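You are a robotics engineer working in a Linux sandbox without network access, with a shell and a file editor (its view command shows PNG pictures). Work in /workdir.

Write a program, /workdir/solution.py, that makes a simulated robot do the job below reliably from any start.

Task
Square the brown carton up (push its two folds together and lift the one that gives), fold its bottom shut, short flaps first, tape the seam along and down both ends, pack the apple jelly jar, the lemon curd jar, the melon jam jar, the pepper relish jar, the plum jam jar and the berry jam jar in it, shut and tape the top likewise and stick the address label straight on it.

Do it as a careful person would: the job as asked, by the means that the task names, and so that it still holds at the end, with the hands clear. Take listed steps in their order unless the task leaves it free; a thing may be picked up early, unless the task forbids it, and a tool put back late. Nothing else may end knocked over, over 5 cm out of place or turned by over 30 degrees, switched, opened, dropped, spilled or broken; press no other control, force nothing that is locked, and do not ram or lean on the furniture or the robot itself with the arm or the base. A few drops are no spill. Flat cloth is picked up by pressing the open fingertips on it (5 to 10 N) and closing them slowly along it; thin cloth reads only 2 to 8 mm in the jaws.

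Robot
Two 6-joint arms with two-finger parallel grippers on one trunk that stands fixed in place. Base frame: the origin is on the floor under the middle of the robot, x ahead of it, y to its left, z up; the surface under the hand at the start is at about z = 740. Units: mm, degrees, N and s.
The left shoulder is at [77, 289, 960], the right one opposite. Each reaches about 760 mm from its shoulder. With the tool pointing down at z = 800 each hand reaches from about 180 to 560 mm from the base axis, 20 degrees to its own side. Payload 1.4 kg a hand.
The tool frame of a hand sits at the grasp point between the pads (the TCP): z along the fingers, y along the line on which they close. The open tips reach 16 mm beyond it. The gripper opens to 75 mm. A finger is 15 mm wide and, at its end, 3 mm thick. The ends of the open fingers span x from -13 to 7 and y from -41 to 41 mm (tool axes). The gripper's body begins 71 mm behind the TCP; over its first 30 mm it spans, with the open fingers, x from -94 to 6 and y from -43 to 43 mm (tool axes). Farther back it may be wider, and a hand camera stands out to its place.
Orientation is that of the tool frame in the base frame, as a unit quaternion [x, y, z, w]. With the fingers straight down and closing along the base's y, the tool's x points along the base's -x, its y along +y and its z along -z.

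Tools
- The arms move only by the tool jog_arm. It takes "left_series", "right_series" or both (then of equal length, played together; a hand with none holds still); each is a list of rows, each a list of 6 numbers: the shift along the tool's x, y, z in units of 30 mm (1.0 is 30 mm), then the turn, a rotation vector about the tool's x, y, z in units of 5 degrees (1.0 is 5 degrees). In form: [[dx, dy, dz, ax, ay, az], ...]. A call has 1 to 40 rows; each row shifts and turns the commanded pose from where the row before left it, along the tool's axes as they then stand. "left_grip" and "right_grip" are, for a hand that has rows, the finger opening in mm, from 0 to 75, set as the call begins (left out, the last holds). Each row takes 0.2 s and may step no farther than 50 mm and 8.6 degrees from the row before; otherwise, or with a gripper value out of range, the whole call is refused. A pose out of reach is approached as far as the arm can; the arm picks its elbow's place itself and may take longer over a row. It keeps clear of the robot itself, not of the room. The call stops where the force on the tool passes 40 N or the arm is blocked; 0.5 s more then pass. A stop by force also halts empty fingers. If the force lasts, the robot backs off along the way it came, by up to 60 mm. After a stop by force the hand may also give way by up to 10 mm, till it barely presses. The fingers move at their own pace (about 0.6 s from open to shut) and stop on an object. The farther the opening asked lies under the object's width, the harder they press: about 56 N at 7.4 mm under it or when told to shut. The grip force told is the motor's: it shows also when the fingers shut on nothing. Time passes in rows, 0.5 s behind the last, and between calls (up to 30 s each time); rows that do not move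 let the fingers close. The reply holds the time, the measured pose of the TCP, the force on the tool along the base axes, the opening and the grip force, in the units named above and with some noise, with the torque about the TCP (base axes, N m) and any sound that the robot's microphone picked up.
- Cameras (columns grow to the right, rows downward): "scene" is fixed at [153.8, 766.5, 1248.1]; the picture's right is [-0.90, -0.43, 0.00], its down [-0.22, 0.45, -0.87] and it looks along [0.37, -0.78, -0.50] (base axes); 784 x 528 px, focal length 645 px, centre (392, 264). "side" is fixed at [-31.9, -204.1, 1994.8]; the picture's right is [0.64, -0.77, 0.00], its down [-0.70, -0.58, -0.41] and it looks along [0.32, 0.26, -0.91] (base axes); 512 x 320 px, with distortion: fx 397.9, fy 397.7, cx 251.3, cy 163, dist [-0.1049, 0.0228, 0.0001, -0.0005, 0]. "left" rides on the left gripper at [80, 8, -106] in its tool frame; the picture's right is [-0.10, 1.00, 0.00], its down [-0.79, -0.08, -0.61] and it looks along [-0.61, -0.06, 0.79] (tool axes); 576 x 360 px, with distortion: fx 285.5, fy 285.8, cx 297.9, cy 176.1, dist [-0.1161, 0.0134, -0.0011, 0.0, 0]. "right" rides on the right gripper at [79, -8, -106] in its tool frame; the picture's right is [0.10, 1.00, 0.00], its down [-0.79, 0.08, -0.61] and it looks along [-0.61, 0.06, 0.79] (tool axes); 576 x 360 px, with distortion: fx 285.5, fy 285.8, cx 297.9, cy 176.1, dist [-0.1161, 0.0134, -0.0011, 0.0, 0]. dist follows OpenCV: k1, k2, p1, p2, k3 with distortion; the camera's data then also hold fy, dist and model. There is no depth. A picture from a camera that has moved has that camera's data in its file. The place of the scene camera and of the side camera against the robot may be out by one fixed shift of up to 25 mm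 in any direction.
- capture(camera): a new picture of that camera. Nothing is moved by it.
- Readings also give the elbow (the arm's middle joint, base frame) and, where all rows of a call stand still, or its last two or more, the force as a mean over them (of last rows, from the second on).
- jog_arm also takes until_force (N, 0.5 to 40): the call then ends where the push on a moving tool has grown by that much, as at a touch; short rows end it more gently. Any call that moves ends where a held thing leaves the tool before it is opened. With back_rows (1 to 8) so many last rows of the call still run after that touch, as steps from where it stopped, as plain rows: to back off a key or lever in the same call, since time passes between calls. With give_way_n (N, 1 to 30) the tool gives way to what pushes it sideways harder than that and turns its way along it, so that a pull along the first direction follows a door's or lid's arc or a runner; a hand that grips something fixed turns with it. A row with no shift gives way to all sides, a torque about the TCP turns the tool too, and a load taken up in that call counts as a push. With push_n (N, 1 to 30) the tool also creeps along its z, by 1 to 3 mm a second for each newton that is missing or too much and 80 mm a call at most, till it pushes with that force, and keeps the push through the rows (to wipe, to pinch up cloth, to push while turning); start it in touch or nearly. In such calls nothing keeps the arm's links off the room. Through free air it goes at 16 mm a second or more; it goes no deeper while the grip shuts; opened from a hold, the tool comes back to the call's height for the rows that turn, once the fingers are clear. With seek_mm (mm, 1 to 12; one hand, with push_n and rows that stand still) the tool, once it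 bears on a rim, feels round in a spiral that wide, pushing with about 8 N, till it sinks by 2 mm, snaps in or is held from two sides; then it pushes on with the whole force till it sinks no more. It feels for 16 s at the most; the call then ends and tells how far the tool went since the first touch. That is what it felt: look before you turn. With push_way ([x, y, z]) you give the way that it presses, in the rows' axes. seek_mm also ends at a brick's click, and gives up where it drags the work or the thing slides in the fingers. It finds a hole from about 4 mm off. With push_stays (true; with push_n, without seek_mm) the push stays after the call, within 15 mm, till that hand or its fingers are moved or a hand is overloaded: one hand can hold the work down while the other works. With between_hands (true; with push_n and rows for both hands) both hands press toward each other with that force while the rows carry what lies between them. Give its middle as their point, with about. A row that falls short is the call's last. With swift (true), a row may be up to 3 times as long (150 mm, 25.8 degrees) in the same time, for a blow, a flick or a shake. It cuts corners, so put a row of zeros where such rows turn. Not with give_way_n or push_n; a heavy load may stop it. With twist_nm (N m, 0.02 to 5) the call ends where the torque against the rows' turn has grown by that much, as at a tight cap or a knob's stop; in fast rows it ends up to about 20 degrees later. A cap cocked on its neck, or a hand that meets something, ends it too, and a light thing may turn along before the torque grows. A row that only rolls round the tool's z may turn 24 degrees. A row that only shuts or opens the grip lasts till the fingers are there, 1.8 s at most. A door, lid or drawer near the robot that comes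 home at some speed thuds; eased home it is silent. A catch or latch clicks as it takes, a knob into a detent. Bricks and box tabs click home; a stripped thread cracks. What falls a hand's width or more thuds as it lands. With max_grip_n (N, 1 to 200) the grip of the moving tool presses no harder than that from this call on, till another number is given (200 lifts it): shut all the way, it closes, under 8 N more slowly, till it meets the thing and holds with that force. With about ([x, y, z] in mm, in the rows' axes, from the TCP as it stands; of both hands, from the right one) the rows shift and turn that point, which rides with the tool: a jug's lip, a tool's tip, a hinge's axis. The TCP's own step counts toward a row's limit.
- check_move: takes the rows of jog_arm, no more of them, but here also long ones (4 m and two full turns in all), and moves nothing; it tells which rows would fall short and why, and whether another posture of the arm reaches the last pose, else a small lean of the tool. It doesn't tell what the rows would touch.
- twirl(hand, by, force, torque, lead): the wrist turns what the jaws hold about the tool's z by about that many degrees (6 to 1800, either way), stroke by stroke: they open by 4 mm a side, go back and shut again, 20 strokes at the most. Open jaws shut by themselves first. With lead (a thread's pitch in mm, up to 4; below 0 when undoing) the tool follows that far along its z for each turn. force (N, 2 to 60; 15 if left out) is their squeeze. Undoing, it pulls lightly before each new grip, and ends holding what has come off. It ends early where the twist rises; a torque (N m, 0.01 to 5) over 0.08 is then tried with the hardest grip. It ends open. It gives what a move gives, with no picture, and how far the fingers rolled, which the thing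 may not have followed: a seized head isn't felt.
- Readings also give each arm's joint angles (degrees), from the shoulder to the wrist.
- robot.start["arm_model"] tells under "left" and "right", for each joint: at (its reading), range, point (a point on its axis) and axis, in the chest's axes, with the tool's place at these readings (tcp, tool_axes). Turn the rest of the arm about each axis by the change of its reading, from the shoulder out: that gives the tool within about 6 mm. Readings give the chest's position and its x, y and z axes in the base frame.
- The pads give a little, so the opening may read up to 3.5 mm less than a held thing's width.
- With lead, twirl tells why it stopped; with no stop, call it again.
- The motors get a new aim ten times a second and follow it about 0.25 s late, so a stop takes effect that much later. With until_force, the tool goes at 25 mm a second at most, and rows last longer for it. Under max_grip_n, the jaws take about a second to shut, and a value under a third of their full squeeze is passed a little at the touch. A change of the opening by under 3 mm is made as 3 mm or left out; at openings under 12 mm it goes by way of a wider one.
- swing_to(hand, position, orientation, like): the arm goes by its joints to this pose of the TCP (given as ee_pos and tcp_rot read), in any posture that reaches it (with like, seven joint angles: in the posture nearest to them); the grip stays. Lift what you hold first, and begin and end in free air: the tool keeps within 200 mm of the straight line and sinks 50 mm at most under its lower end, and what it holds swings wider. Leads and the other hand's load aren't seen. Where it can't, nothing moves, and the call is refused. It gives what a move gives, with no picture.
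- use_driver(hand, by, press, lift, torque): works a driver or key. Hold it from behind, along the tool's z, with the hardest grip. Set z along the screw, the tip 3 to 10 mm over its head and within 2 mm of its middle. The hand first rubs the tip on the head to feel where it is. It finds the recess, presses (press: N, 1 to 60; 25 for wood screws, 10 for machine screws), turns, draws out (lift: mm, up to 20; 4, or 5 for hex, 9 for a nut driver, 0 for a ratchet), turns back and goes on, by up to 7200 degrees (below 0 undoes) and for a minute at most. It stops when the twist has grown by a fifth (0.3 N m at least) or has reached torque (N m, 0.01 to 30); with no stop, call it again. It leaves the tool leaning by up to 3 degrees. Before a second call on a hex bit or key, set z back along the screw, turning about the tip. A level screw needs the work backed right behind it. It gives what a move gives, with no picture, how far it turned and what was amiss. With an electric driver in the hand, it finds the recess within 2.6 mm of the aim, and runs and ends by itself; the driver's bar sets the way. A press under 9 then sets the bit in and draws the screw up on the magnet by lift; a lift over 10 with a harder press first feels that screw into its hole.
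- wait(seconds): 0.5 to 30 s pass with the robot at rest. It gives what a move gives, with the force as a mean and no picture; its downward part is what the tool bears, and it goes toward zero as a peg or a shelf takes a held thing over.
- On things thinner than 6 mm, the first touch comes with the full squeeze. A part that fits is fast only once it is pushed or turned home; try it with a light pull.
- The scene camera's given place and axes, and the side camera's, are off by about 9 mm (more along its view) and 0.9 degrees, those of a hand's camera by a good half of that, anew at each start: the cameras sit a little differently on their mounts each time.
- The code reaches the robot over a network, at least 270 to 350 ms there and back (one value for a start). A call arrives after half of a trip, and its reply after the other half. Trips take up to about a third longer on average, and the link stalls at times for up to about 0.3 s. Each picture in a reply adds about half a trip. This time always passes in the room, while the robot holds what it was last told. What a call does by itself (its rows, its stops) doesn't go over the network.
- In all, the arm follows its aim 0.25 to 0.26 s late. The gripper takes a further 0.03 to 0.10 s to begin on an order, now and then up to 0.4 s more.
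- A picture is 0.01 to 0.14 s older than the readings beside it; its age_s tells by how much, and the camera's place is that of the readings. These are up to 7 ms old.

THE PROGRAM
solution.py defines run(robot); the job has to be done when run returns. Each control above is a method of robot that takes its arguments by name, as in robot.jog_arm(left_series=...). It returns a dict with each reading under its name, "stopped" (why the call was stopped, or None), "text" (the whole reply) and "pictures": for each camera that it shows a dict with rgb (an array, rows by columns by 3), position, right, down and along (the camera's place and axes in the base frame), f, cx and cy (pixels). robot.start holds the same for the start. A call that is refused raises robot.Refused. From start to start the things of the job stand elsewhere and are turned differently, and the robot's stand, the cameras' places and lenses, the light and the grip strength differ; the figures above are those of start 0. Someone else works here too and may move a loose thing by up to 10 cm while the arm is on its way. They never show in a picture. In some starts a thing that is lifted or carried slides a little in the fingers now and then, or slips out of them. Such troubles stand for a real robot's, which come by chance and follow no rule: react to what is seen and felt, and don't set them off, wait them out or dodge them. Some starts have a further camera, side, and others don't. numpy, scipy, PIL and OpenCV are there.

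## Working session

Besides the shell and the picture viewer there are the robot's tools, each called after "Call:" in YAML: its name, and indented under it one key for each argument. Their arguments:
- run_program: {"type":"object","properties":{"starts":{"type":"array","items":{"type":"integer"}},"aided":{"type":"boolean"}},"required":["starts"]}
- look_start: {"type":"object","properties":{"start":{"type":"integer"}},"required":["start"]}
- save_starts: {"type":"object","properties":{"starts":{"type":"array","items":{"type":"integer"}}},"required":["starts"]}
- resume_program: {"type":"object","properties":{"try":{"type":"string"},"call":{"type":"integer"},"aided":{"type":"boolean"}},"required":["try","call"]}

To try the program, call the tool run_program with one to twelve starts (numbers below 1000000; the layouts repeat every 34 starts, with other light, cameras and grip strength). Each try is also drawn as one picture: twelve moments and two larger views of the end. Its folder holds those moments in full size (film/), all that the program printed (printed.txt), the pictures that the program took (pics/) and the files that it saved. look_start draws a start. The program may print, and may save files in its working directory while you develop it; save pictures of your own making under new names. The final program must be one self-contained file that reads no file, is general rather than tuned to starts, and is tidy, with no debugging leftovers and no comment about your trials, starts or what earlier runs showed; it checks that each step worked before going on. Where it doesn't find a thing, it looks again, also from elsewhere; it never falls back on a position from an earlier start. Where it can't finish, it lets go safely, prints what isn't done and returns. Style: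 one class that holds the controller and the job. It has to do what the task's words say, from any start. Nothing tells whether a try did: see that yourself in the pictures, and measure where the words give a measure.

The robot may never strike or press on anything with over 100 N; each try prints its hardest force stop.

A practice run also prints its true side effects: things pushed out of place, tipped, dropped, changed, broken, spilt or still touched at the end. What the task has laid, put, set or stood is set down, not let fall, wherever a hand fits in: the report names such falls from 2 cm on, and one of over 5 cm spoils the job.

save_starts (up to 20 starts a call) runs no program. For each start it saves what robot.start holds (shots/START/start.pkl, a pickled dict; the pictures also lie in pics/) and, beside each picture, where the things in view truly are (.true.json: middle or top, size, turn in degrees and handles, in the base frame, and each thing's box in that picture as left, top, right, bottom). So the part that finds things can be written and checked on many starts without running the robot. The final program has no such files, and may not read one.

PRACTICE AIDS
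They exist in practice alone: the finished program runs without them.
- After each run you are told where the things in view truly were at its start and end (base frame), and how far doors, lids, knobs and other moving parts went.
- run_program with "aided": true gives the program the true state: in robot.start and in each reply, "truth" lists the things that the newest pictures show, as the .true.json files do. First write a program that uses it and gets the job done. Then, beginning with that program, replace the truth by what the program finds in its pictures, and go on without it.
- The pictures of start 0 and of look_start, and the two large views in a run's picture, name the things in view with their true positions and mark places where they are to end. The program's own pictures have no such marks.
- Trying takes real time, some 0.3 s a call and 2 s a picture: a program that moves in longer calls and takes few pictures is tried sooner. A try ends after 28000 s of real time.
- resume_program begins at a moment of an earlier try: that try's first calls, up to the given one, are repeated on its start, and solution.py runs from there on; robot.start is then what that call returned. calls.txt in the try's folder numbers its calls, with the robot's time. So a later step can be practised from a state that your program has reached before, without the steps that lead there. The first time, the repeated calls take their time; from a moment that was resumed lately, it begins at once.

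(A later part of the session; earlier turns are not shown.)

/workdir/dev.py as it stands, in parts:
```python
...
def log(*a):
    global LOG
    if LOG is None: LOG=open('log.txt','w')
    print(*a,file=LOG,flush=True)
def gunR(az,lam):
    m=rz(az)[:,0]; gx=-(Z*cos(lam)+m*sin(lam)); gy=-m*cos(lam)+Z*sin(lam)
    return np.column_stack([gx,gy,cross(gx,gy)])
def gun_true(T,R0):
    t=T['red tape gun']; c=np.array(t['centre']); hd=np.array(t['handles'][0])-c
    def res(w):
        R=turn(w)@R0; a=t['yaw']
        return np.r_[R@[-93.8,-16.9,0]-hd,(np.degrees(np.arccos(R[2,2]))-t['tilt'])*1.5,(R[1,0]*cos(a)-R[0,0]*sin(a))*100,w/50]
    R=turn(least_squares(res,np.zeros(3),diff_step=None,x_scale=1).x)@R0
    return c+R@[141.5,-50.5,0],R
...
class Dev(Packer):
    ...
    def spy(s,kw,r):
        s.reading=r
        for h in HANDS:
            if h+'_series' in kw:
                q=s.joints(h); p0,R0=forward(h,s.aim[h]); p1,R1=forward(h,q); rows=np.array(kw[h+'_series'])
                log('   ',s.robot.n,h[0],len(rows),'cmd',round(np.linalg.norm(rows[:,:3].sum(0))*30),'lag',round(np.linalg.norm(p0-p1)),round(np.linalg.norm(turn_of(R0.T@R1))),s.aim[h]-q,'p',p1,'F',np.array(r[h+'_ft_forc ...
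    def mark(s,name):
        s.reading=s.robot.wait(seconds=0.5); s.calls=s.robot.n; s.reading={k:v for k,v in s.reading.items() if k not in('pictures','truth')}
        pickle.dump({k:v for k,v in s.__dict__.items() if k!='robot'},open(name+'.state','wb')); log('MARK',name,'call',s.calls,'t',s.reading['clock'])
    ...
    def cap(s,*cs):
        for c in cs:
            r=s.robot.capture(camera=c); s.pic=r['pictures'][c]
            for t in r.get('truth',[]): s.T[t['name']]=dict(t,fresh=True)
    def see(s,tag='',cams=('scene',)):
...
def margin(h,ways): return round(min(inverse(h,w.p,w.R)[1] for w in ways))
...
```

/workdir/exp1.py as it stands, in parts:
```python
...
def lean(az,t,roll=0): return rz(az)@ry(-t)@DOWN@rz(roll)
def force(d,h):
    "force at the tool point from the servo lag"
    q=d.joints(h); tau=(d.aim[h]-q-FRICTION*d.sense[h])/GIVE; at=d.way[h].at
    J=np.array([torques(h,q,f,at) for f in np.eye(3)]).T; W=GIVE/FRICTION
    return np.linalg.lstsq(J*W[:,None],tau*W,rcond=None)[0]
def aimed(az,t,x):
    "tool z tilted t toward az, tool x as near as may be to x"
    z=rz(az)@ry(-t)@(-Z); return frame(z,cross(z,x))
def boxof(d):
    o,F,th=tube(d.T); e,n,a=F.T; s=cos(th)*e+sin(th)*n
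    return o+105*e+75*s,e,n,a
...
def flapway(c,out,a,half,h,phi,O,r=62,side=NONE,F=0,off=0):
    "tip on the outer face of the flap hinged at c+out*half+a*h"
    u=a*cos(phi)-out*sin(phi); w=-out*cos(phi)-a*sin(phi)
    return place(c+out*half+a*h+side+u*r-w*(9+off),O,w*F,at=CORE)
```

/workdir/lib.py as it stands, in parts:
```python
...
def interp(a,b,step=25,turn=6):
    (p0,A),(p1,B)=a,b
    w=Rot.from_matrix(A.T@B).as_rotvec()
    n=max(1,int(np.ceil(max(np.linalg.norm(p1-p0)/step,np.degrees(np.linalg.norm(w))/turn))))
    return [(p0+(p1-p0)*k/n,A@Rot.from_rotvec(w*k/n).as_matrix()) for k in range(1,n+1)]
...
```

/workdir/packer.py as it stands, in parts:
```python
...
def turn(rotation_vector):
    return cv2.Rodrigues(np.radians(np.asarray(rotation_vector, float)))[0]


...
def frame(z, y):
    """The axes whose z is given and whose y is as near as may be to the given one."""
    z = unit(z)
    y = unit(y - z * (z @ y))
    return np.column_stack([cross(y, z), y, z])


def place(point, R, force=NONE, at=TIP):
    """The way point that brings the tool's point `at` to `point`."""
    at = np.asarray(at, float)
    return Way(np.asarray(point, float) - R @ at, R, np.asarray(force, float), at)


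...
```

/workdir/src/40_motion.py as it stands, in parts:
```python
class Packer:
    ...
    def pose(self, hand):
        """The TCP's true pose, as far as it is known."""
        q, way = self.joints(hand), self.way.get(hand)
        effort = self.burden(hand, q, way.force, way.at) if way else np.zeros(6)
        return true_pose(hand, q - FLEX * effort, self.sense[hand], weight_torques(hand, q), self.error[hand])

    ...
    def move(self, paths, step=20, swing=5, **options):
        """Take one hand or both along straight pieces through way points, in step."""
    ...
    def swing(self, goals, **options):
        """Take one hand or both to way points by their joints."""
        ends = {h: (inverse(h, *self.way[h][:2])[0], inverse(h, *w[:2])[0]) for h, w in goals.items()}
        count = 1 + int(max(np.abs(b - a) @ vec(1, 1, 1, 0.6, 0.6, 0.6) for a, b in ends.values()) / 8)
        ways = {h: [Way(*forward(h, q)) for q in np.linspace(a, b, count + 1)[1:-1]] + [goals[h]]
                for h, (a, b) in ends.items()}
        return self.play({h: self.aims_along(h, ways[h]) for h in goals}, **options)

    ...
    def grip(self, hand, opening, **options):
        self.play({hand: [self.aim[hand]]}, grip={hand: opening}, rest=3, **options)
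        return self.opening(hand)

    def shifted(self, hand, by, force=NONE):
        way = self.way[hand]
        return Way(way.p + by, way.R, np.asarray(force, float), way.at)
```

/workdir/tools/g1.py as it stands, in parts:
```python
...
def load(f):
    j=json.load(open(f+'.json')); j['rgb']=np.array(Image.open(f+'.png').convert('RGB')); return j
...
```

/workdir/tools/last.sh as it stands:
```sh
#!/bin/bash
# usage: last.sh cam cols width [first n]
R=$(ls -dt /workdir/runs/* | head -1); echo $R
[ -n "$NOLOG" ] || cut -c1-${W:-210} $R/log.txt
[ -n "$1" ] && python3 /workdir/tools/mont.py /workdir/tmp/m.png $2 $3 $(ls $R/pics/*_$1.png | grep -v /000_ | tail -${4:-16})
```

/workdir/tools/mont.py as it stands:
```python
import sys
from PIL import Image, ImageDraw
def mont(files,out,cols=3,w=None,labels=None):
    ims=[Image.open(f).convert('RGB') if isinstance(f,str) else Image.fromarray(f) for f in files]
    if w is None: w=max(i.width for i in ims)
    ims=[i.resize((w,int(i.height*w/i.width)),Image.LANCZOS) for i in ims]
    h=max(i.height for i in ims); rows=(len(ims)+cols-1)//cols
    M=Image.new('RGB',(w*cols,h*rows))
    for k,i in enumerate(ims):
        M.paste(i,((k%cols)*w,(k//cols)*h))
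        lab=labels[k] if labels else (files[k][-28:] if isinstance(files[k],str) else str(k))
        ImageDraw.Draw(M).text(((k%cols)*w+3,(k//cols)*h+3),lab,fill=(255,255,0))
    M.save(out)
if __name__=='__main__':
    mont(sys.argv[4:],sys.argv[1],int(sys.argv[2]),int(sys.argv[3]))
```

View /workdir/start0/pics/000_scene.png

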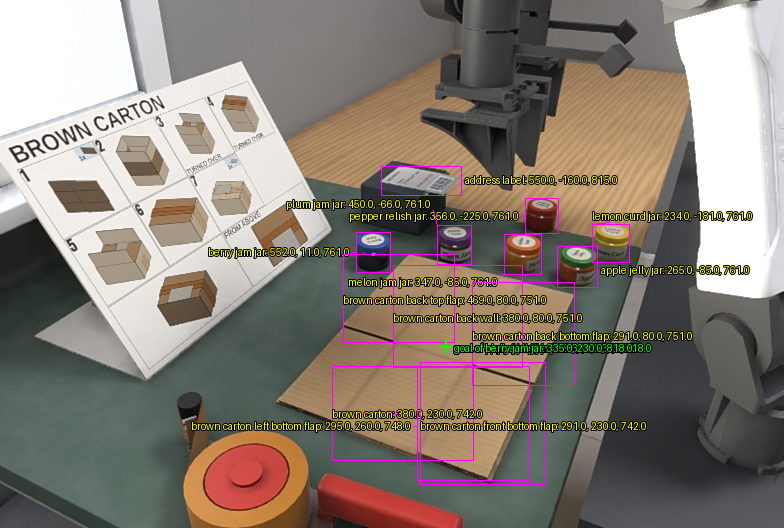

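```bash
cd /workdir; cat runs/011_start0/solution.py; cat > solution.py <<'EOF'
import sys; sys.path.insert(0,'/workdir')
from exp1 import *
@safe
def run(robot):
    d=Dev(robot,'050_start0/back'); c,e,n,a=boxof(d)
    def long(h,out,p,y=0,t=50,az=60,**k):
        return flapway(c,out,a,77,51.5,p,aimed(-SIDE[h]*az,t,-e*SIDE[h]),side=-e*SIDE[h]*y,r=np.interp(p,[60,90],[64,55]),**k)
    hold=long(L,n,90,y=35,t=22,az=70,F=7,off=-1); log(margin(L,[hold]))
    d.go(L,hold,step=6); d.see('upright'); hold=d.way[L]
    w=long(R,-n,0,y=20,off=20); d.go(R,Way(w.p+[0,-100,50],w.R),w,exact=True,grip=0)
    log(force(d,L),hold.force); d.robot.spy=lambda kw,r:(d.spy(kw,r),r['stopped'] and log(r['stopped']))
    for p in (0,8,18,30,50,70,85,92):
        w=long(R,-n,p,y=20,t=np.interp(p,[30,90],[50,30]),F=min(6,p/3),off=-1); f=-a*9-n*(w.force@n)*.7
        d.move({R:[w],L:[hold._replace(force=f)]},step=6); d.see(p); log('      F',force(d,L),force(d,R))
    d.mark('flat')
EOF
```

```text
import sys; sys.path.insert(0,'/workdir')
from lib import *
def run(robot):
    d=Dev(robot); L='left'
    c=np.array([404,452,769.]); G=rz(5)
    p=c+G@[-70,-17,-4]; R=G@DOWN
    d.jgo(L,p+[0,0,110],R,75); d.cap('left'); d.gun()
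    d.reach(L,p,R,step=20); d.cap('left'); d.grip(L,0,4); d.cap('left'); d.gun()
    d.reach(L,p+[0,0,40],R,step=15); d.cap('left','scene'); d.gun('lifted')
    roll=c+G@[33,8,0]; G=rz(-35); c=roll-G@[33,8,0]; p=c+G@[-70,-17,-4]; R=G@DOWN
    d.reach(L,p+[0,0,40],R,step=15); d.reach(L,p,R,step=10,n=1); d.grip(L,75,3); d.go(L,p+[0,0,110],R); d.cap('left','scene'); d.gun('turned')
    R=G@ry(-15)@DOWN@rz(180); p=c+G@[-70,-17,-8]
    d.jgo(L,p+[0,0,110],R); d.cap('left','scene'); d.gun('above')
    d.reach(L,p,R,step=20); d.cap('left'); d.grip(L,0,4); d.cap('left','scene'); d.gun()
    d.reach(L,p+[0,0,150],R,step=15); d.cap('left','scene'); d.gun('lifted')
    T=ry(-15)@DOWN@rz(180); G=gunR(70,20); nose=np.array([420,150,850.])
    d.reach(L,nose+G@[-70-141.5,33.5,-8],G@T,joint=True); d.cap('left','scene','side'); d.gun('hang')
```

Call:
resume_program:
  try: "050_start0"
  call: 224
  aided: true

```text
start 0: the program ran to its end; ended at 436 s after 22 calls; force stops 0; side effects: parcel back bottom is still touched; parcel front bottom is still touched; picture: runs/054_start0/film.png
truly, at the start (base frame, mm): brown carton middle [380.0, 230.0, 742.0], turned -90.0 degrees; apple jelly jar middle [265.0, -85.0, 761.0], turned -99.0 degrees; brown carton inside top [335.0, 230.0, 818.0], turned -90.0 degrees; lemon curd jar middle [234.0, -181.0, 761.0], turned -174.0 degrees; melon jam jar middle [347.0, -85.0, 761.0], turned -81.0 degrees; pepper relish jar middle [356.0, -225.0, 761.0], turned -9.0 degrees; plum jam jar middle [450.0, -66.0, 761.0], turned -143.0 degrees; berry jam jar middle [552.0, 11.0, 761.0], turned 52.0 degrees; address label middle [550.0, -160.0, 815.0], turned -90.0 degrees; brown carton back bottom flap middle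 [291.0, 80.0, 751.0], turned to 0.0 degrees (shut 90.0, open 0.0); brown carton back wall middle [380.0, 80.0, 751.0], turned to 178.0 degrees (shut 90.0, open 0.0); brown carton right bottom flap middle [295.0, 50.0, 744.0], turned to -0.0 degrees (shut 90.0, open 0.0); brown carton right wall middle [380.0, 50.0, 744.0], turned to 2.0 degrees (shut 90.0, open 0.0); brown carton front bottom flap middle [291.0, 230.0, 742.0], turned to 0.0 degrees (shut 90.0, open 0.0); brown carton back top flap middle [469.0, 80.0, 751.0], turned to 0.0 degrees (shut 90.0, open 0.0); brown carton left bottom flap middle [295.0, 260.0, 748.0], turned to 0.0 degrees (shut 90.0, open 0.0)
truly, at the end (base frame, mm): brown carton middle [333.0, 24.0, 866.0], turned -76.0 degrees; apple jelly jar middle [265.0, -85.0, 761.0], turned -99.0 degrees; brown carton inside top [408.0, 42.0, 911.0], turned -76.0 degrees; lemon curd jar middle [234.0, -181.0, 761.0], turned -174.0 degrees; melon jam jar middle [355.0, -401.0, 761.0], turned -136.0 degrees; pepper relish jar middle [356.0, -225.0, 761.0], turned -9.0 degrees; plum jam jar middle [454.0, -405.0, 761.0], turned 171.0 degrees; berry jam jar middle [556.0, -376.0, 761.0], turned 9.0 degrees; address label middle [550.0, -159.0, 815.0], turned -90.0 degrees; brown carton back bottom flap middle [447.0, 45.0, 917.0], turned to 90.3 degrees (shut 90.0, open 0.0); brown carton front bottom flap middle [368.0, 32.0, 931.0], turned to 68.5 degrees (shut 90.0, open 0.0); brown carton left bottom flap middle [391.0, 105.0, 913.0], turned to 90.0 degrees (shut 90.0, open 0.0); brown carton right bottom flap middle [426.0, -28.0, 913.0], turned to 90.0 degrees (shut 90.0, open 0.0); brown carton back wall middle [484.0, 54.0, 866.0], turned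 to 92.5 degrees (shut 90.0, open 0.0); brown carton left wall middle [384.0, 143.0, 866.0], turned to 87.5 degrees (shut 90.0, open 0.0); brown carton right wall middle [434.0, -65.0, 866.0], turned to 87.5 degrees (shut 90.0, open 0.0)
truly, parts that move: brown carton back bottom flap turns from 90 (shut) to 0 (open) degrees: 0 at the start, 0 to 90.3 on the way, 90.3 at the end; brown carton back wall turns from 90 (shut) to 0 (open) degrees: 178 at the start, 92.5 to 178 on the way, 92.5 at the end; brown carton right bottom flap turns from 90 (shut) to 0 (open) degrees: -0 at the start, -0 to 90 on the way, 90 at the end; brown carton right wall turns from 90 (shut) to 0 (open) degrees: 2 at the start, 2 to 87.5 on the way, 87.5 at the end; brown carton front bottom flap turns from 90 (shut) to 0 (open) degrees: 0 at the start, -0.8 to 69.4 on the way, 68.5 at the end; brown carton back top flap turns from 90 (shut) to 0 (open) degrees: 0 at the start, 0 to 0 on the way, 0 at the end; brown carton left bottom flap turns from 90 (shut) to 0 (open) degrees: 0 at the start, 0 to 90 on the way, 90 at the end; brown carton left wall turns from 90 (shut) to 0 (open) degrees: 87.4 at the start, 87.4 to 87.5 on the way, 87.5 at the end
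```

```bash
cd /workdir; W=200 tools/last.sh scene 4 390 12
```

```text
/workdir/runs/054_start0
resumed 050_start0/back drift [array([ 0.1,  0.1, -0.1]), array([-0.1,  0.2, -0.2])]
29
T upright root=[320.0, 29.0, 866.0] yaw=-81.0 tilt=90 bbf=86 bw=93 fbf=-1 lbf=89 lw=87 rbf=90 rw=87
[-1.3  0.6 -4.5] [ 0. -0. -7.]
    230 l 5 cmd 12 lag 40 9 [0.3 2.9 0.9 5.2 0.6 1.1] p [425.4  57.9 938.7] F [-0.1  1.8  4.8] 418.1
    230 r 5 cmd 38 lag 14 2 [-0.7  1.3 -1.5 -1.2 -0.1 -1.3] p [321.4 -15.5 991.6] F [-4.9 -3.1 -1.2] 418.1
T 0 root=[320.0, 30.0, 866.0] yaw=-81.0 tilt=90 bbf=88 bw=93 fbf=5 lbf=89 lw=87 rbf=90 rw=87
      F [-1.3  0.7 -6.2] [ 1.5  0.5 -0.6]
    232 l 3 cmd 16 lag 52 12 [ 0.7  2.9  1.4  7.5 -1.5  1.5] p [424.4  57.9 938. ] F [3.3 0.7 5.3] 420.1
    232 r 3 cmd 24 lag 30 5 [-1.2  1.5 -2.1 -3.5  1.9 -1.6] p [331.  -15.9 991.2] F [-6.5 -2.6 -2.2] 420.1
T 8 root=[322.0, 28.0, 867.0] yaw=-80.0 tilt=90 bbf=89 bw=93 fbf=11 lbf=90 lw=87 rbf=90 rw=87
      F [-3.4  0.4 -6.1] [ 4.1  0.7 -0.8]
    234 l 3 cmd 19 lag 66 16 [ 1.1  2.8  2.2  9.6 -3.8  2. ] p [422.4  58.3 937.3] F [5.5 0.5 6.1] 422.1
    234 r 3 cmd 23 lag 36 7 [-1.6  1.8 -2.2 -4.1  3.1 -1.8] p [346.9 -17.9 988.9] F [-8.8 -2.6  0. ] 422.1
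T 18 root=[327.0, 23.0, 866.0] yaw=-77.0 tilt=90 bbf=90 bw=93 fbf=18 lbf=90 lw=87 rbf=90 rw=87
      F [-5.6 -0.  -6. ] [ 6.   0.7 -1.7]
    236 l 4 cmd 4 lag 61 14 [ 1.   2.8  1.9  8.7 -3.2  2. ] p [421.6  58.6 936.9] F [ 5.1 -0.6  8.1] 424.4
    236 r 4 cmd 17 lag 28 5 [-1.7  2.1 -1.6 -2.8  2.6 -1.9] p [357.9 -16.  984.2] F [-8.5 -1.9  1. ] 424.4
T 30 root=[328.0, 23.0, 866.0] yaw=-76.0 tilt=90 bbf=90 bw=93 fbf=29 lbf=90 lw=87 rbf=90 rw=87
      F [-5.1  0.1 -6. ] [ 5.8  0.8 -3. ]
    238 l 5 cmd 11 lag 51 12 [ 0.8  2.7  1.7  6.7 -2.3  1.6] p [422.1  58.8 936.9] F [3.7 0.  6.8] 426.8
    238 r 5 cmd 32 lag 23 4 [-1.6  2.1 -0.9  1.5  2.3 -0.3] p [375.4 -11.1 971. ] F [-6.3 -1.9  2.1] 426.8
T 50 root=[328.0, 23.0, 866.0] yaw=-76.0 tilt=90 bbf=90 bw=93 fbf=50 lbf=90 lw=87 rbf=90 rw=87
      F [-4.   0.1 -5.9] [ 3.6 -0.6 -3.4]
    240 l 5 cmd 15 lag 40 9 [ 0.5  2.8  1.2  4.5 -0.9  1.1] p [423.4  58.8 937.2] F [ 1.3 -0.5  7.8] 429.2
    240 r 5 cmd 27 lag 31 7 [-1.2  2.7 -0.4  3.6  2.6  0.4] p [385.9  -7.7 955.2] F [-4.5 -0.3  2.9] 429.2
T 70 root=[328.0, 23.0, 866.0] yaw=-76.0 tilt=90 bbf=90 bw=93 fbf=68 lbf=90 lw=87 rbf=90 rw=87
      F [-2.7  0.3 -6. ] [ 2.  -0.9 -5. ]
    242 l 4 cmd 10 lag 34 7 [ 0.6  2.6  1.   3.7  0.2 -0.1] p [426.7  59.9 937. ] F [0.9 1.7 5.3] 431.4
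    242 r 4 cmd 23 lag 43 9 [-0.2  4.1  0.6  3.6  1.2  0.9] p [385.   -6.6 952.3] F [-7.4 -6.2  5.7] 431.4
T 85 root=[330.0, 23.0, 866.0] yaw=-76.0 tilt=90 bbf=90 bw=92 fbf=69 lbf=90 lw=88 rbf=90 rw=88
      F [-1.7  0.4 -6. ] [ 2.6  1.2 -9.9]
    244 l 3 cmd 5 lag 32 7 [ 0.6  2.7  0.7  3.6  0.5 -0.3] p [429.5  60.8 937. ] F [1.  2.1 5.4] 433.5
    244 r 3 cmd 9 lag 51 10 [0.1 4.7 1.2 3.6 0.7 1.1] p [385.4  -6.8 952. ] F [-6.1 -6.9  9.8] 433.5
T 92 root=[333.0, 24.0, 866.0] yaw=-76.0 tilt=90 bbf=90 bw=92 fbf=68 lbf=90 lw=88 rbf=90 rw=88
      F [-1.6  0.4 -5.9] [  2.8   2.  -12.2]
MARK flat call 246 t 435.4
```

View /workdir/tmp/m.png

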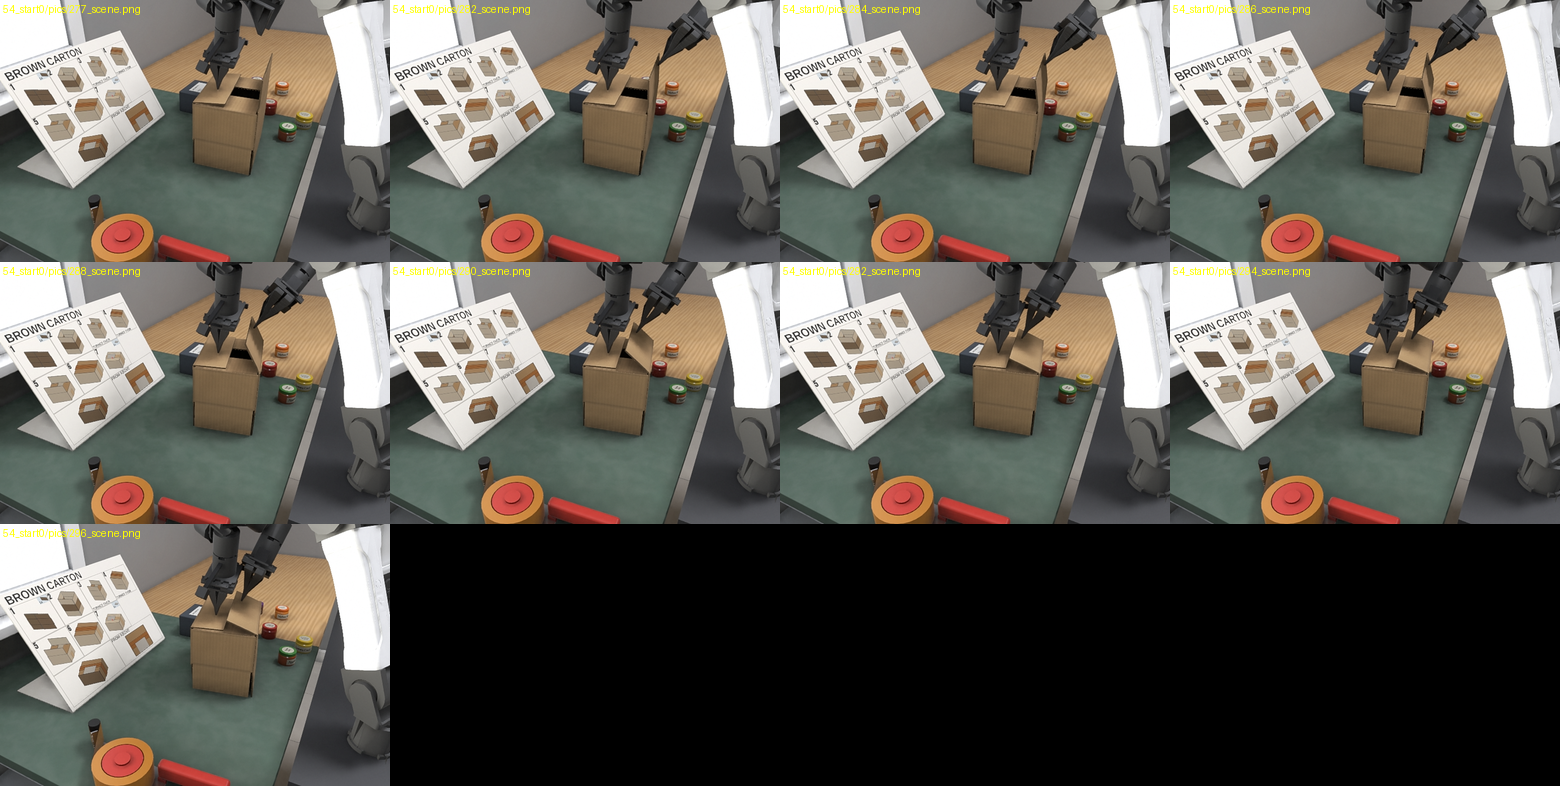

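```bash
cd /workdir; cat > solution.py <<'EOF'
import sys; sys.path.insert(0,'/workdir')
from exp1 import *
@safe
def run(robot):
    d=Dev(robot,'054_start0/flat'); c,e,n,a=boxof(d)
    def long(h,out,p,y=0,t=50,az=60,**k):
        return flapway(c,out,a,77,51.5,p,aimed(-SIDE[h]*az,t,-e*SIDE[h]),side=-e*SIDE[h]*y,r=np.interp(p,[60,90],[64,55]),**k)
    d.go(R,long(R,-n,65,y=25,t=38,F=4)); d.see('R65')
    d.go(L,long(L,n,70,y=40,t=22,az=70,F=2),long(L,n,45,y=50,t=22,az=70),step=6); d.go(L,d.shifted(L,[0,90,50]),place([330,400,1000],lean(0,15))); d.see('L free')
    d.go(R,long(R,-n,80,y=25,t=30,F=5),long(R,-n,90,y=25,t=25,F=6),step=6); d.see('R90')
    d.go(R,long(R,-n,70,y=25,t=30,F=2),long(R,-n,45,y=25,t=30),step=6); d.go(R,d.shifted(R,[0,-20,50])); d.see('R free',('scene','side')); d.mark('half'); c,e,n,a=boxof(d)
    O=turn(n*-30)@frame(-a,n)
    if O[:,0]@e<0: O=O@rz(180)
    if O[:,2]@e>0: O=turn(n*60)@O
    def strad(h,F=0): return place(c+a*(53.5+h)+e*80,O,-a*F)
    log(O,margin(R,[strad(70),strad(0)]))
    d.go(R,strad(75),exact=True,grip=60); d.see('above',('scene','right'))
    for h,F in((45,1),(30,3),(15,6),(5,9),(0,11)): d.go(R,strad(h,F),step=5); d.see(h); log('      F',force(d,R))
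    d.mark('straddle')
    c=np.array([404,452,769.]); G=rz(5); p=c+G@[-70,-17,-4]; O=G@DOWN; com=vec(-90,17,0)
    d.swing({L:Way(p+Z*110,O)},grip={L:75}); d.go(L,Way(p+Z*50,O),exact=True); d.go(L,Way(p,O),step=10); log(d.grip(L,0)); d.holding=L
    d.load[L]=(3.8,com); d.go(L,Way(p+Z*25,O),step=8); d.cap('left'); log(d.T['red tape gun'])
    roll=c+G@[33,8,0]; G=rz(-40); c=roll-G@[33,8,0]; p=c+G@[-70,-17,-4]; O=G@DOWN
    d.go(L,Way(p+Z*25,O)); d.load[L]=(0,com); d.go(L,Way(p,O),step=5); d.holding=None; d.grip(L,75); d.go(L,Way(p+Z*110,O)); d.cap('left'); t=d.T['red tape gun']; log(t)
    c=np.array(t['centre']); G=rz(t['yaw']); T=ry(-15)@DOWN@rz(180); O=G@T; p=c+G@[-65,-17,-8]; log(margin(L,[Way(p,O),Way(p+Z*110,O)]))
    d.swing({L:Way(p+Z*110,O)}); d.go(L,Way(p+Z*50,O),exact=True); d.go(L,Way(p,O),step=10); log(d.grip(L,0)); d.holding=L; d.cap('left'); t=d.T['red tape gun']; log(t)
    P,Q=d.pose(L); c=np.array(t['centre']); G=rz(t['yaw']); d.gunR=Q.T@G; d.roller=Q.T@(c+G@[141.5,-50.5,0]-P); d.load[L]=(3.8,Q.T@(c+G@[20,0,0]-P))
    d.go(L,Way(p+Z*150,O),step=10); d.cap('left','scene'); log(d.T['red tape gun'],d.gunR,d.roller); d.mark('gun')
EOF
```

```text
(no output)
```

Call:
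resume_program:
  try: "054_start0"
  call: 246
  aided: true

```text
start 0: the program ran to its end; ended at 527 s after 51 calls; force stops 0; side effects: parcel back bottom is still touched; parcel gun is still touched; parcel front bottom is still touched; picture: runs/055_start0/film.png
truly, at the start (base frame, mm): brown carton middle [380.0, 230.0, 742.0], turned -90.0 degrees; apple jelly jar middle [265.0, -85.0, 761.0], turned -99.0 degrees; brown carton inside top [335.0, 230.0, 818.0], turned -90.0 degrees; lemon curd jar middle [234.0, -181.0, 761.0], turned -174.0 degrees; melon jam jar middle [347.0, -85.0, 761.0], turned -81.0 degrees; pepper relish jar middle [356.0, -225.0, 761.0], turned -9.0 degrees; plum jam jar middle [450.0, -66.0, 761.0], turned -143.0 degrees; berry jam jar middle [552.0, 11.0, 761.0], turned 52.0 degrees; address label middle [550.0, -160.0, 815.0], turned -90.0 degrees; brown carton back bottom flap middle [291.0, 80.0, 751.0], turned to 0.0 degrees (shut 90.0, open 0.0); brown carton back wall middle [380.0, 80.0, 751.0], turned to 178.0 degrees (shut 90.0, open 0.0); brown carton right bottom flap middle [295.0, 50.0, 744.0], turned to -0.0 degrees (shut 90.0, open 0.0); brown carton right wall middle [380.0, 50.0, 744.0], turned to 2.0 degrees (shut 90.0, open 0.0); brown carton front bottom flap middle [291.0, 230.0, 742.0], turned to 0.0 degrees (shut 90.0, open 0.0); brown carton back top flap middle [469.0, 80.0, 751.0], turned to 0.0 degrees (shut 90.0, open 0.0); brown carton left bottom flap middle [295.0, 260.0, 748.0], turned to 0.0 degrees (shut 90.0, open 0.0)
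truly, at the end (base frame, mm): brown carton middle [322.0, 24.0, 866.0], turned -74.0 degrees; apple jelly jar middle [265.0, -85.0, 761.0], turned -99.0 degrees; brown carton inside top [396.0, 45.0, 911.0], turned -74.0 degrees; lemon curd jar middle [234.0, -181.0, 761.0], turned -174.0 degrees; melon jam jar middle [355.0, -401.0, 761.0], turned -136.0 degrees; pepper relish jar middle [356.0, -225.0, 761.0], turned -9.0 degrees; plum jam jar middle [454.0, -405.0, 761.0], turned 171.0 degrees; berry jam jar middle [556.0, -376.0, 761.0], turned 9.0 degrees; address label middle [550.0, -159.0, 815.0], turned -90.0 degrees; brown carton right bottom flap middle [417.0, -23.0, 913.0], turned to 89.7 degrees (shut 90.0, open 0.0); brown carton right wall middle [427.0, -60.0, 866.0], turned to 87.4 degrees (shut 90.0, open 0.0); brown carton back bottom flap middle [435.0, 50.0, 917.0], turned to 90.0 degrees (shut 90.0, open 0.0); red tape gun middle [395.0, 461.0, 925.0], turned -41.0 degrees; brown carton front bottom flap middle [345.0, 30.0, 947.0], turned to 38.5 degrees (shut 90.0, open 0.0); brown carton back wall middle [471.0, 60.0, 866.0], turned to 92.6 degrees (shut 90.0, open 0.0); brown carton left bottom flap middle [376.0, 108.0, 913.0], turned to 89.7 degrees (shut 90.0, open 0.0)
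truly, parts that move: brown carton back bottom flap turns from 90 (shut) to 0 (open) degrees: 0 at the start, 0 to 90.3 on the way, 90 at the end; brown carton back wall turns from 90 (shut) to 0 (open) degrees: 178 at the start, 92.5 to 178 on the way, 92.6 at the end; brown carton right bottom flap turns from 90 (shut) to 0 (open) degrees: -0 at the start, -0 to 90 on the way, 89.7 at the end; brown carton right wall turns from 90 (shut) to 0 (open) degrees: 2 at the start, 2 to 87.5 on the way, 87.4 at the end; brown carton front bottom flap turns from 90 (shut) to 0 (open) degrees: 0 at the start, -0.8 to 81.3 on the way, 38.5 at the end; brown carton back top flap turns from 90 (shut) to 0 (open) degrees: 0 at the start, 0 to 0 on the way, 0 at the end; brown carton left bottom flap turns from 90 (shut) to 0 (open) degrees: 0 at the start, 0 to 90 on the way, 89.7 at the end; brown carton left wall turns from 90 (shut) to 0 (open) degrees: 87.4 at the start, 87.4 to 87.5 on the way, 87.4 at the end
```

```bash
cd /workdir; W=200 tools/last.sh scene 4 390 12
```

```text
/workdir/runs/055_start0
resumed 054_start0/flat drift [array([0.3, 0. , 0. ]), array([ 0. , -0.1, -0.1])]
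T R65 root=[333.0, 24.0, 866.0] yaw=-76.0 tilt=90 bbf=90 bw=92 fbf=64 lbf=90 lw=88 rbf=90 rw=88
T L free root=[329.0, 24.0, 866.0] yaw=-70.0 tilt=90 bbf=53 bw=93 fbf=62 lbf=89 lw=87 rbf=89 rw=87
T R90 root=[334.0, 26.0, 866.0] yaw=-70.0 tilt=90 bbf=53 bw=93 fbf=81 lbf=90 lw=87 rbf=89 rw=87
T R free root=[336.0, 27.0, 866.0] yaw=-70.0 tilt=90 bbf=53 bw=93 fbf=43 lbf=89 lw=87 rbf=89 rw=87
MARK half call 258 t 457.2
[[ 0.3 -0.9 -0.2]
 [-0.8 -0.3  0.5]
 [-0.5 -0.  -0.9]] -8
   UNREACH right [ 440.1  -35.  1006.9] [ 29.4  55.4  13.8 105.7  60.  -77.1] -17
T above root=[336.0, 27.0, 866.0] yaw=-70.0 tilt=90 bbf=53 bw=93 fbf=43 lbf=89 rbf=89 rtf=1 rw=87
   UNREACH right [ 440.1  -35.  1001.9] [ 29.4  50.3  25.3  99.3  60.  -77.1] -11
T 45 root=[333.0, 26.0, 866.0] yaw=-71.0 tilt=90 bbf=53 bw=93 fbf=43 lbf=89 rbf=89 rtf=1 rw=87
      F [-0.7 -1.3  1.2]
T 30 root=[324.0, 24.0, 866.0] yaw=-73.0 tilt=90 bbf=61 bw=93 fbf=43 lbf=89 rbf=89 rtf=1 rw=87
      F [-0.8 -1.2 -1.8]
T 15 root=[322.0, 24.0, 866.0] yaw=-74.0 tilt=90 bbf=72 bw=93 fbf=43 lbf=89 rbf=89 rtf=1 rw=87
      F [-1.  -0.9 -6. ]
T 5 root=[322.0, 24.0, 866.0] yaw=-74.0 tilt=90 bbf=84 bw=93 fbf=41 lbf=89 rbf=90 rtf=1 rw=87
      F [-0.9 -0.6 -9.8]
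T 0 root=[321.0, 23.0, 866.0] yaw=-74.0 tilt=90 bbf=90 bw=93 fbf=39 lbf=90 rbf=90 rtf=1 rw=87
      F [ -0.9  -0.5 -12.3]
MARK straddle call 274 t 476.8
21.8
{'name': 'red tape gun', 'centre': [404.0, 451.0, 794.0], 'size': [307.0, 125.0, 58.0], 'yaw': 6.0, 'tilt': 0, 'foot_top_z': [764.0, 824.0], 'handles': [[313.0, 424.0, 795.0]], 'fresh': True}
{'name': 'red tape gun', 'centre': [401.0, 469.0, 769.0], 'size': [307.0, 125.0, 58.0], 'yaw': -41.0, 'tilt': 0, 'foot_top_z': [740.0, 798.0], 'handles': [[319.0, 517.0, 769.0]], 'fresh': True}
29
21.8
{'name': 'red tape gun', 'centre': [398.0, 463.0, 769.0], 'size': [307.0, 125.0, 58.0], 'yaw': -41.0, 'tilt': 0, 'foot_top_z': [740.0, 798.0], 'handles': [[316.0, 512.0, 769.0]], 'fresh': True}
{'name': 'red tape gun', 'centre': [395.0, 461.0, 925.0], 'size': [307.0, 125.0, 58.0], 'yaw': -41.0, 'tilt': 0, 'foot_top_z': [895.0, 954.0], 'handles': [[313.0, 509.0, 925.0]], 'fresh': True} [[ 1. 
 [-0.  -1.  -0. ]
 [ 0.3  0.  -1. ]] [204.4  42.1  45.2]
MARK gun call 297 t 526.4
```

View /workdir/tmp/m.png

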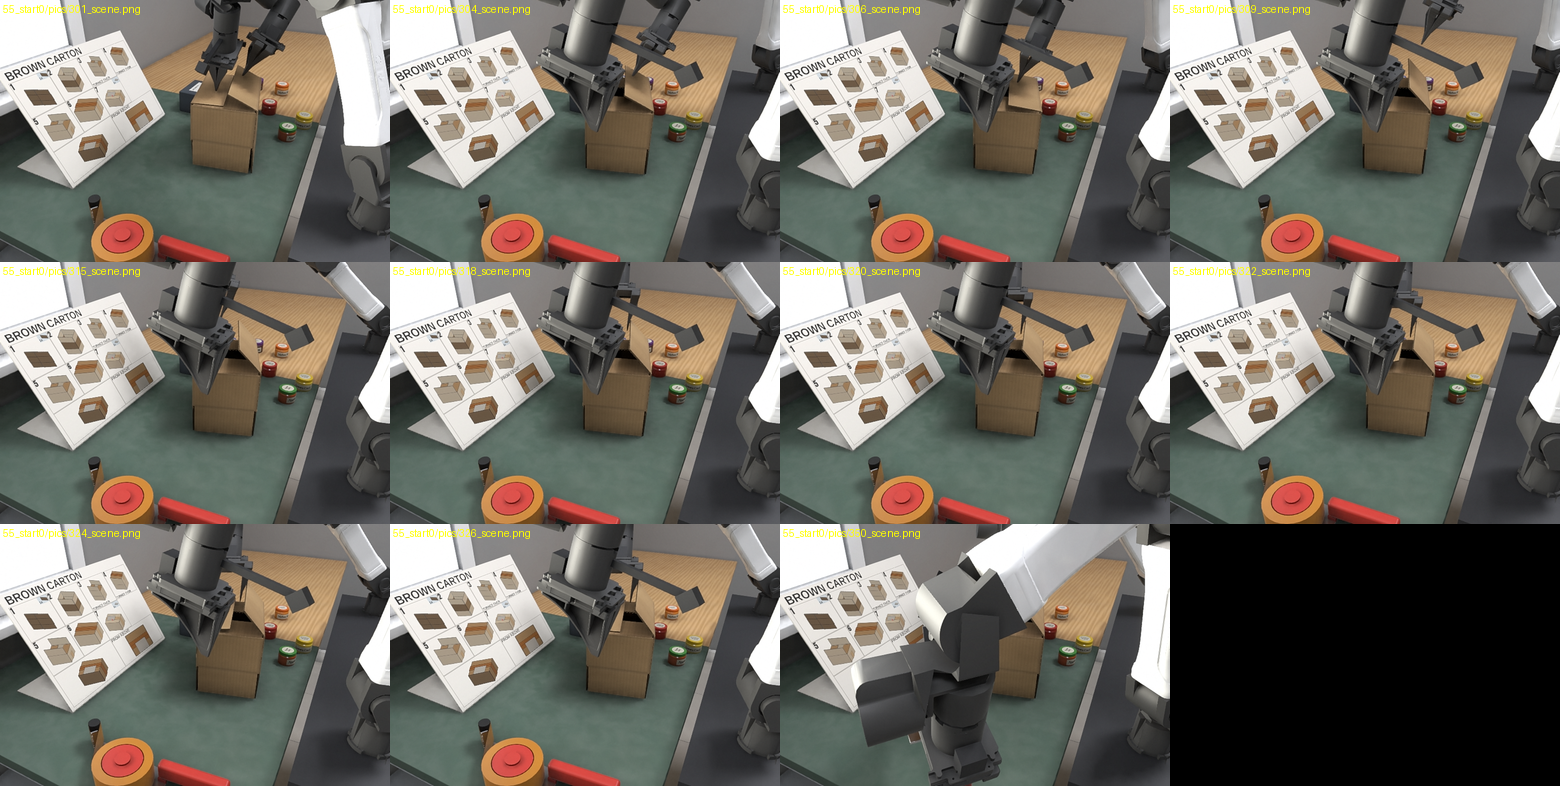

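```bash
cd /workdir
cat > solution.py <<'EOF'
import sys; sys.path.insert(0,'/workdir')
from exp1 import *
@safe
def run(robot):
    d=Dev(robot,'055_start0/gun')
    d.go(R,d.shifted(R,[0,0,20]),d.shifted(R,[10,-70,45]),step=8)
    def gun(p,az,lam,F=NONE): return place(p,gunR(az,lam)@d.gunR.T,F,d.roller)
    w=gun([330,330,960],100,15); log(margin(L,[w]))
    d.swing({L:w}); d.see('hang',('scene','side','left')); c,e,n,a=boxof(d); log(d.T['red tape gun'],gun_true(d.T,gunR(100,15)))
    def long(h,out,p,y=0,t=50,az=60,**k):
        return flapway(c,out,a,77,51.5,p,aimed(-SIDE[h]*az,t,-e*SIDE[h]),side=-e*SIDE[h]*y,r=62,**k)
    w=long(R,-n,40,y=20,t=35,off=15); d.go(R,Way(w.p+[0,-110,20],w.R),w,exact=True,grip=0)
    for p,F in((50,2),(65,4),(80,7),(92,9)): d.go(R,long(R,-n,p,y=20,t=30,F=F),step=6); d.see(p); log('      F',force(d,R))
    d.go(R,long(R,-n,70,y=20,t=30,F=2),long(R,-n,45,y=20,t=35),step=6); d.go(R,d.shifted(R,[0,-20,20])); d.see('R free',('scene','side')); c,e,n,a=boxof(d)
    O=frame(-a*cos(45)-e*sin(45),n)
    if O[:,0]@e<0: O=O@rz(180)
    def strad(h,F=0): return place(c+a*(53.5+h)+e*85,O,-a*F)
    log(O,margin(R,[strad(62),strad(0)]))
    d.go(R,strad(62),exact=True,grip=75); d.see('above',('scene','right'))
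    for h,F in((40,1),(28,4),(15,7),(5,9),(0,11)): d.go(R,strad(h,F),step=5); d.see(h); log('      F',force(d,R))
    d.mark('straddle')
EOF
```

```text
(no output)
```

Call:
resume_program:
  try: "055_start0"
  call: 297
  aided: true

```text
start 0: the program ran to its end; ended at 579 s after 36 calls; force stops 0; side effects: parcel back bottom is still touched; parcel front bottom is still touched; parcel gun is still touched; picture: runs/056_start0/film.png
truly, at the start (base frame, mm): brown carton middle [380.0, 230.0, 742.0], turned -90.0 degrees; apple jelly jar middle [265.0, -85.0, 761.0], turned -99.0 degrees; brown carton inside top [335.0, 230.0, 818.0], turned -90.0 degrees; lemon curd jar middle [234.0, -181.0, 761.0], turned -174.0 degrees; melon jam jar middle [347.0, -85.0, 761.0], turned -81.0 degrees; pepper relish jar middle [356.0, -225.0, 761.0], turned -9.0 degrees; plum jam jar middle [450.0, -66.0, 761.0], turned -143.0 degrees; berry jam jar middle [552.0, 11.0, 761.0], turned 52.0 degrees; address label middle [550.0, -160.0, 815.0], turned -90.0 degrees; brown carton back bottom flap middle [291.0, 80.0, 751.0], turned to 0.0 degrees (shut 90.0, open 0.0); brown carton back wall middle [380.0, 80.0, 751.0], turned to 178.0 degrees (shut 90.0, open 0.0); brown carton right bottom flap middle [295.0, 50.0, 744.0], turned to -0.0 degrees (shut 90.0, open 0.0); brown carton right wall middle [380.0, 50.0, 744.0], turned to 2.0 degrees (shut 90.0, open 0.0); brown carton front bottom flap middle [291.0, 230.0, 742.0], turned to 0.0 degrees (shut 90.0, open 0.0); brown carton back top flap middle [469.0, 80.0, 751.0], turned to 0.0 degrees (shut 90.0, open 0.0); brown carton left bottom flap middle [295.0, 260.0, 748.0], turned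 to 0.0 degrees (shut 90.0, open 0.0)
truly, at the end (base frame, mm): brown carton middle [326.0, 19.0, 866.0], turned -81.0 degrees; apple jelly jar middle [265.0, -85.0, 761.0], turned -99.0 degrees; brown carton inside top [402.0, 31.0, 911.0], turned -81.0 degrees; lemon curd jar middle [234.0, -181.0, 761.0], turned -174.0 degrees; melon jam jar middle [355.0, -401.0, 761.0], turned -136.0 degrees; pepper relish jar middle [356.0, -225.0, 761.0], turned -9.0 degrees; plum jam jar middle [454.0, -405.0, 761.0], turned 171.0 degrees; berry jam jar middle [556.0, -376.0, 761.0], turned 9.0 degrees; address label middle [550.0, -159.0, 815.0], turned -90.0 degrees; brown carton right bottom flap middle [415.0, -40.0, 913.0], turned to 89.8 degrees (shut 90.0, open 0.0); brown carton right wall middle [420.0, -77.0, 866.0], turned to 87.4 degrees (shut 90.0, open 0.0); red tape gun middle [316.0, 304.0, 1118.0], turned -72.0 degrees; brown carton back bottom flap middle [441.0, 31.0, 917.0], turned to 90.1 degrees (shut 90.0, open 0.0); brown carton front bottom flap middle [364.0, 25.0, 917.0], turned to 90.0 degrees (shut 90.0, open 0.0); brown carton back wall middle [479.0, 37.0, 866.0], turned to 92.6 degrees (shut 90.0, open 0.0); brown carton right top flap middle [419.0, -77.0, 781.0], turned to 0.9 degrees (shut 90.0, open 0.0)
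truly, parts that move: brown carton back bottom flap turns from 90 (shut) to 0 (open) degrees: 0 at the start, 0 to 90.3 on the way, 90.1 at the end; brown carton back wall turns from 90 (shut) to 0 (open) degrees: 178 at the start, 92.5 to 178 on the way, 92.6 at the end; brown carton right bottom flap turns from 90 (shut) to 0 (open) degrees: -0 at the start, -0 to 90 on the way, 89.8 at the end; brown carton right wall turns from 90 (shut) to 0 (open) degrees: 2 at the start, 2 to 87.5 on the way, 87.4 at the end; brown carton front bottom flap turns from 90 (shut) to 0 (open) degrees: 0 at the start, 0 to 90.3 on the way, 90 at the end; brown carton back top flap turns from 90 (shut) to 0 (open) degrees: 0 at the start, 0 to 0 on the way, 0 at the end; brown carton left bottom flap turns from 90 (shut) to 0 (open) degrees: 0 at the start, 0 to 90 on the way, 89.8 at the end; brown carton left wall turns from 90 (shut) to 0 (open) degrees: 87.5 at the start, 87.4 to 87.5 on the way, 87.4 at the end
```

```bash
cd /workdir; W=200 tools/last.sh scene 4 390 12
```

```text
/workdir/runs/056_start0
resumed 055_start0/gun drift [array([0. , 0.1, 0.2]), array([0. , 0. , 0.1])]
   UNREACH right [ 450.1 -105.   976.9] [ 20.6  39.   51.4  89.5  59.6 -87.2] -1
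45
T hang root=[322.0, 20.0, 866.0] yaw=-81.0 tilt=90 bbf=53 bw=93 fbf=38 rbf=89 rtf=1 rw=87
{'name': 'red tape gun', 'centre': [316.0, 305.0, 1122.0], 'size': [307.0, 125.0, 58.0], 'yaw': -71.0, 'tilt': 92, 'foot_top_z': [957.0, 1287.0], 'handles': [[305.0, 343.0, 1208.0]], 'fresh': True} (a
       [-0.2, -0.9, -0.2],
       [-1. ,  0.2, -0. ]]))
T 50 root=[324.0, 21.0, 866.0] yaw=-81.0 tilt=90 bbf=53 bw=93 fbf=47 lbf=89 rbf=89 rw=87
      F [ 0.9  0.  -1. ]
T 65 root=[326.0, 21.0, 866.0] yaw=-81.0 tilt=90 bbf=53 bw=93 fbf=63 lbf=89 rbf=89 rw=87
      F [ 1.4  0.2 -3.8]
T 80 root=[326.0, 21.0, 866.0] yaw=-81.0 tilt=90 bbf=53 bw=93 fbf=87 lbf=90 rbf=89 rw=87
      F [-0.4 -1.1 -4.9]
T 92 root=[328.0, 21.0, 866.0] yaw=-81.0 tilt=90 bbf=53 bw=93 fbf=90 lbf=90 rbf=90 rw=87
      F [ -0.7  -0.3 -10.6]
T R free root=[324.0, 19.0, 866.0] yaw=-81.0 tilt=90 bbf=53 bw=93 fbf=50 lbf=89 lw=87 rbf=89 rw=87
[[ 0.1 -1.  -0.1]
 [-0.7 -0.2  0.7]
 [-0.7 -0.  -0.7]] 21
T above root=[324.0, 19.0, 866.0] yaw=-81.0 tilt=90 bbf=53 bw=93 fbf=50 lbf=89 lw=87 rbf=89 rw=87
T 40 root=[324.0, 19.0, 866.0] yaw=-81.0 tilt=90 bbf=53 bw=93 fbf=50 lbf=89 rbf=89 rw=87
      F [ 0.2 -0.7  0.2]
T 28 root=[324.0, 19.0, 866.0] yaw=-81.0 tilt=90 bbf=65 bw=93 fbf=57 lbf=89 rbf=89 rw=87
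      F [-0.4 -1.  -2.3]
T 15 root=[324.0, 19.0, 866.0] yaw=-81.0 tilt=90 bbf=81 bw=93 fbf=74 lbf=89 rbf=90 rw=87
      F [-0.2 -0.9 -5.3]
T 5 root=[324.0, 19.0, 866.0] yaw=-81.0 tilt=90 bbf=90 bw=93 fbf=87 lbf=90 rbf=90 rw=87
      F [-0.2 -0.7 -7.9]
T 0 root=[326.0, 19.0, 866.0] yaw=-81.0 tilt=90 bbf=90 bw=93 fbf=90 lbf=90 rbf=90 rw=87
      F [ -0.2  -0.3 -10.8]
MARK straddle call 333 t 578.8
```

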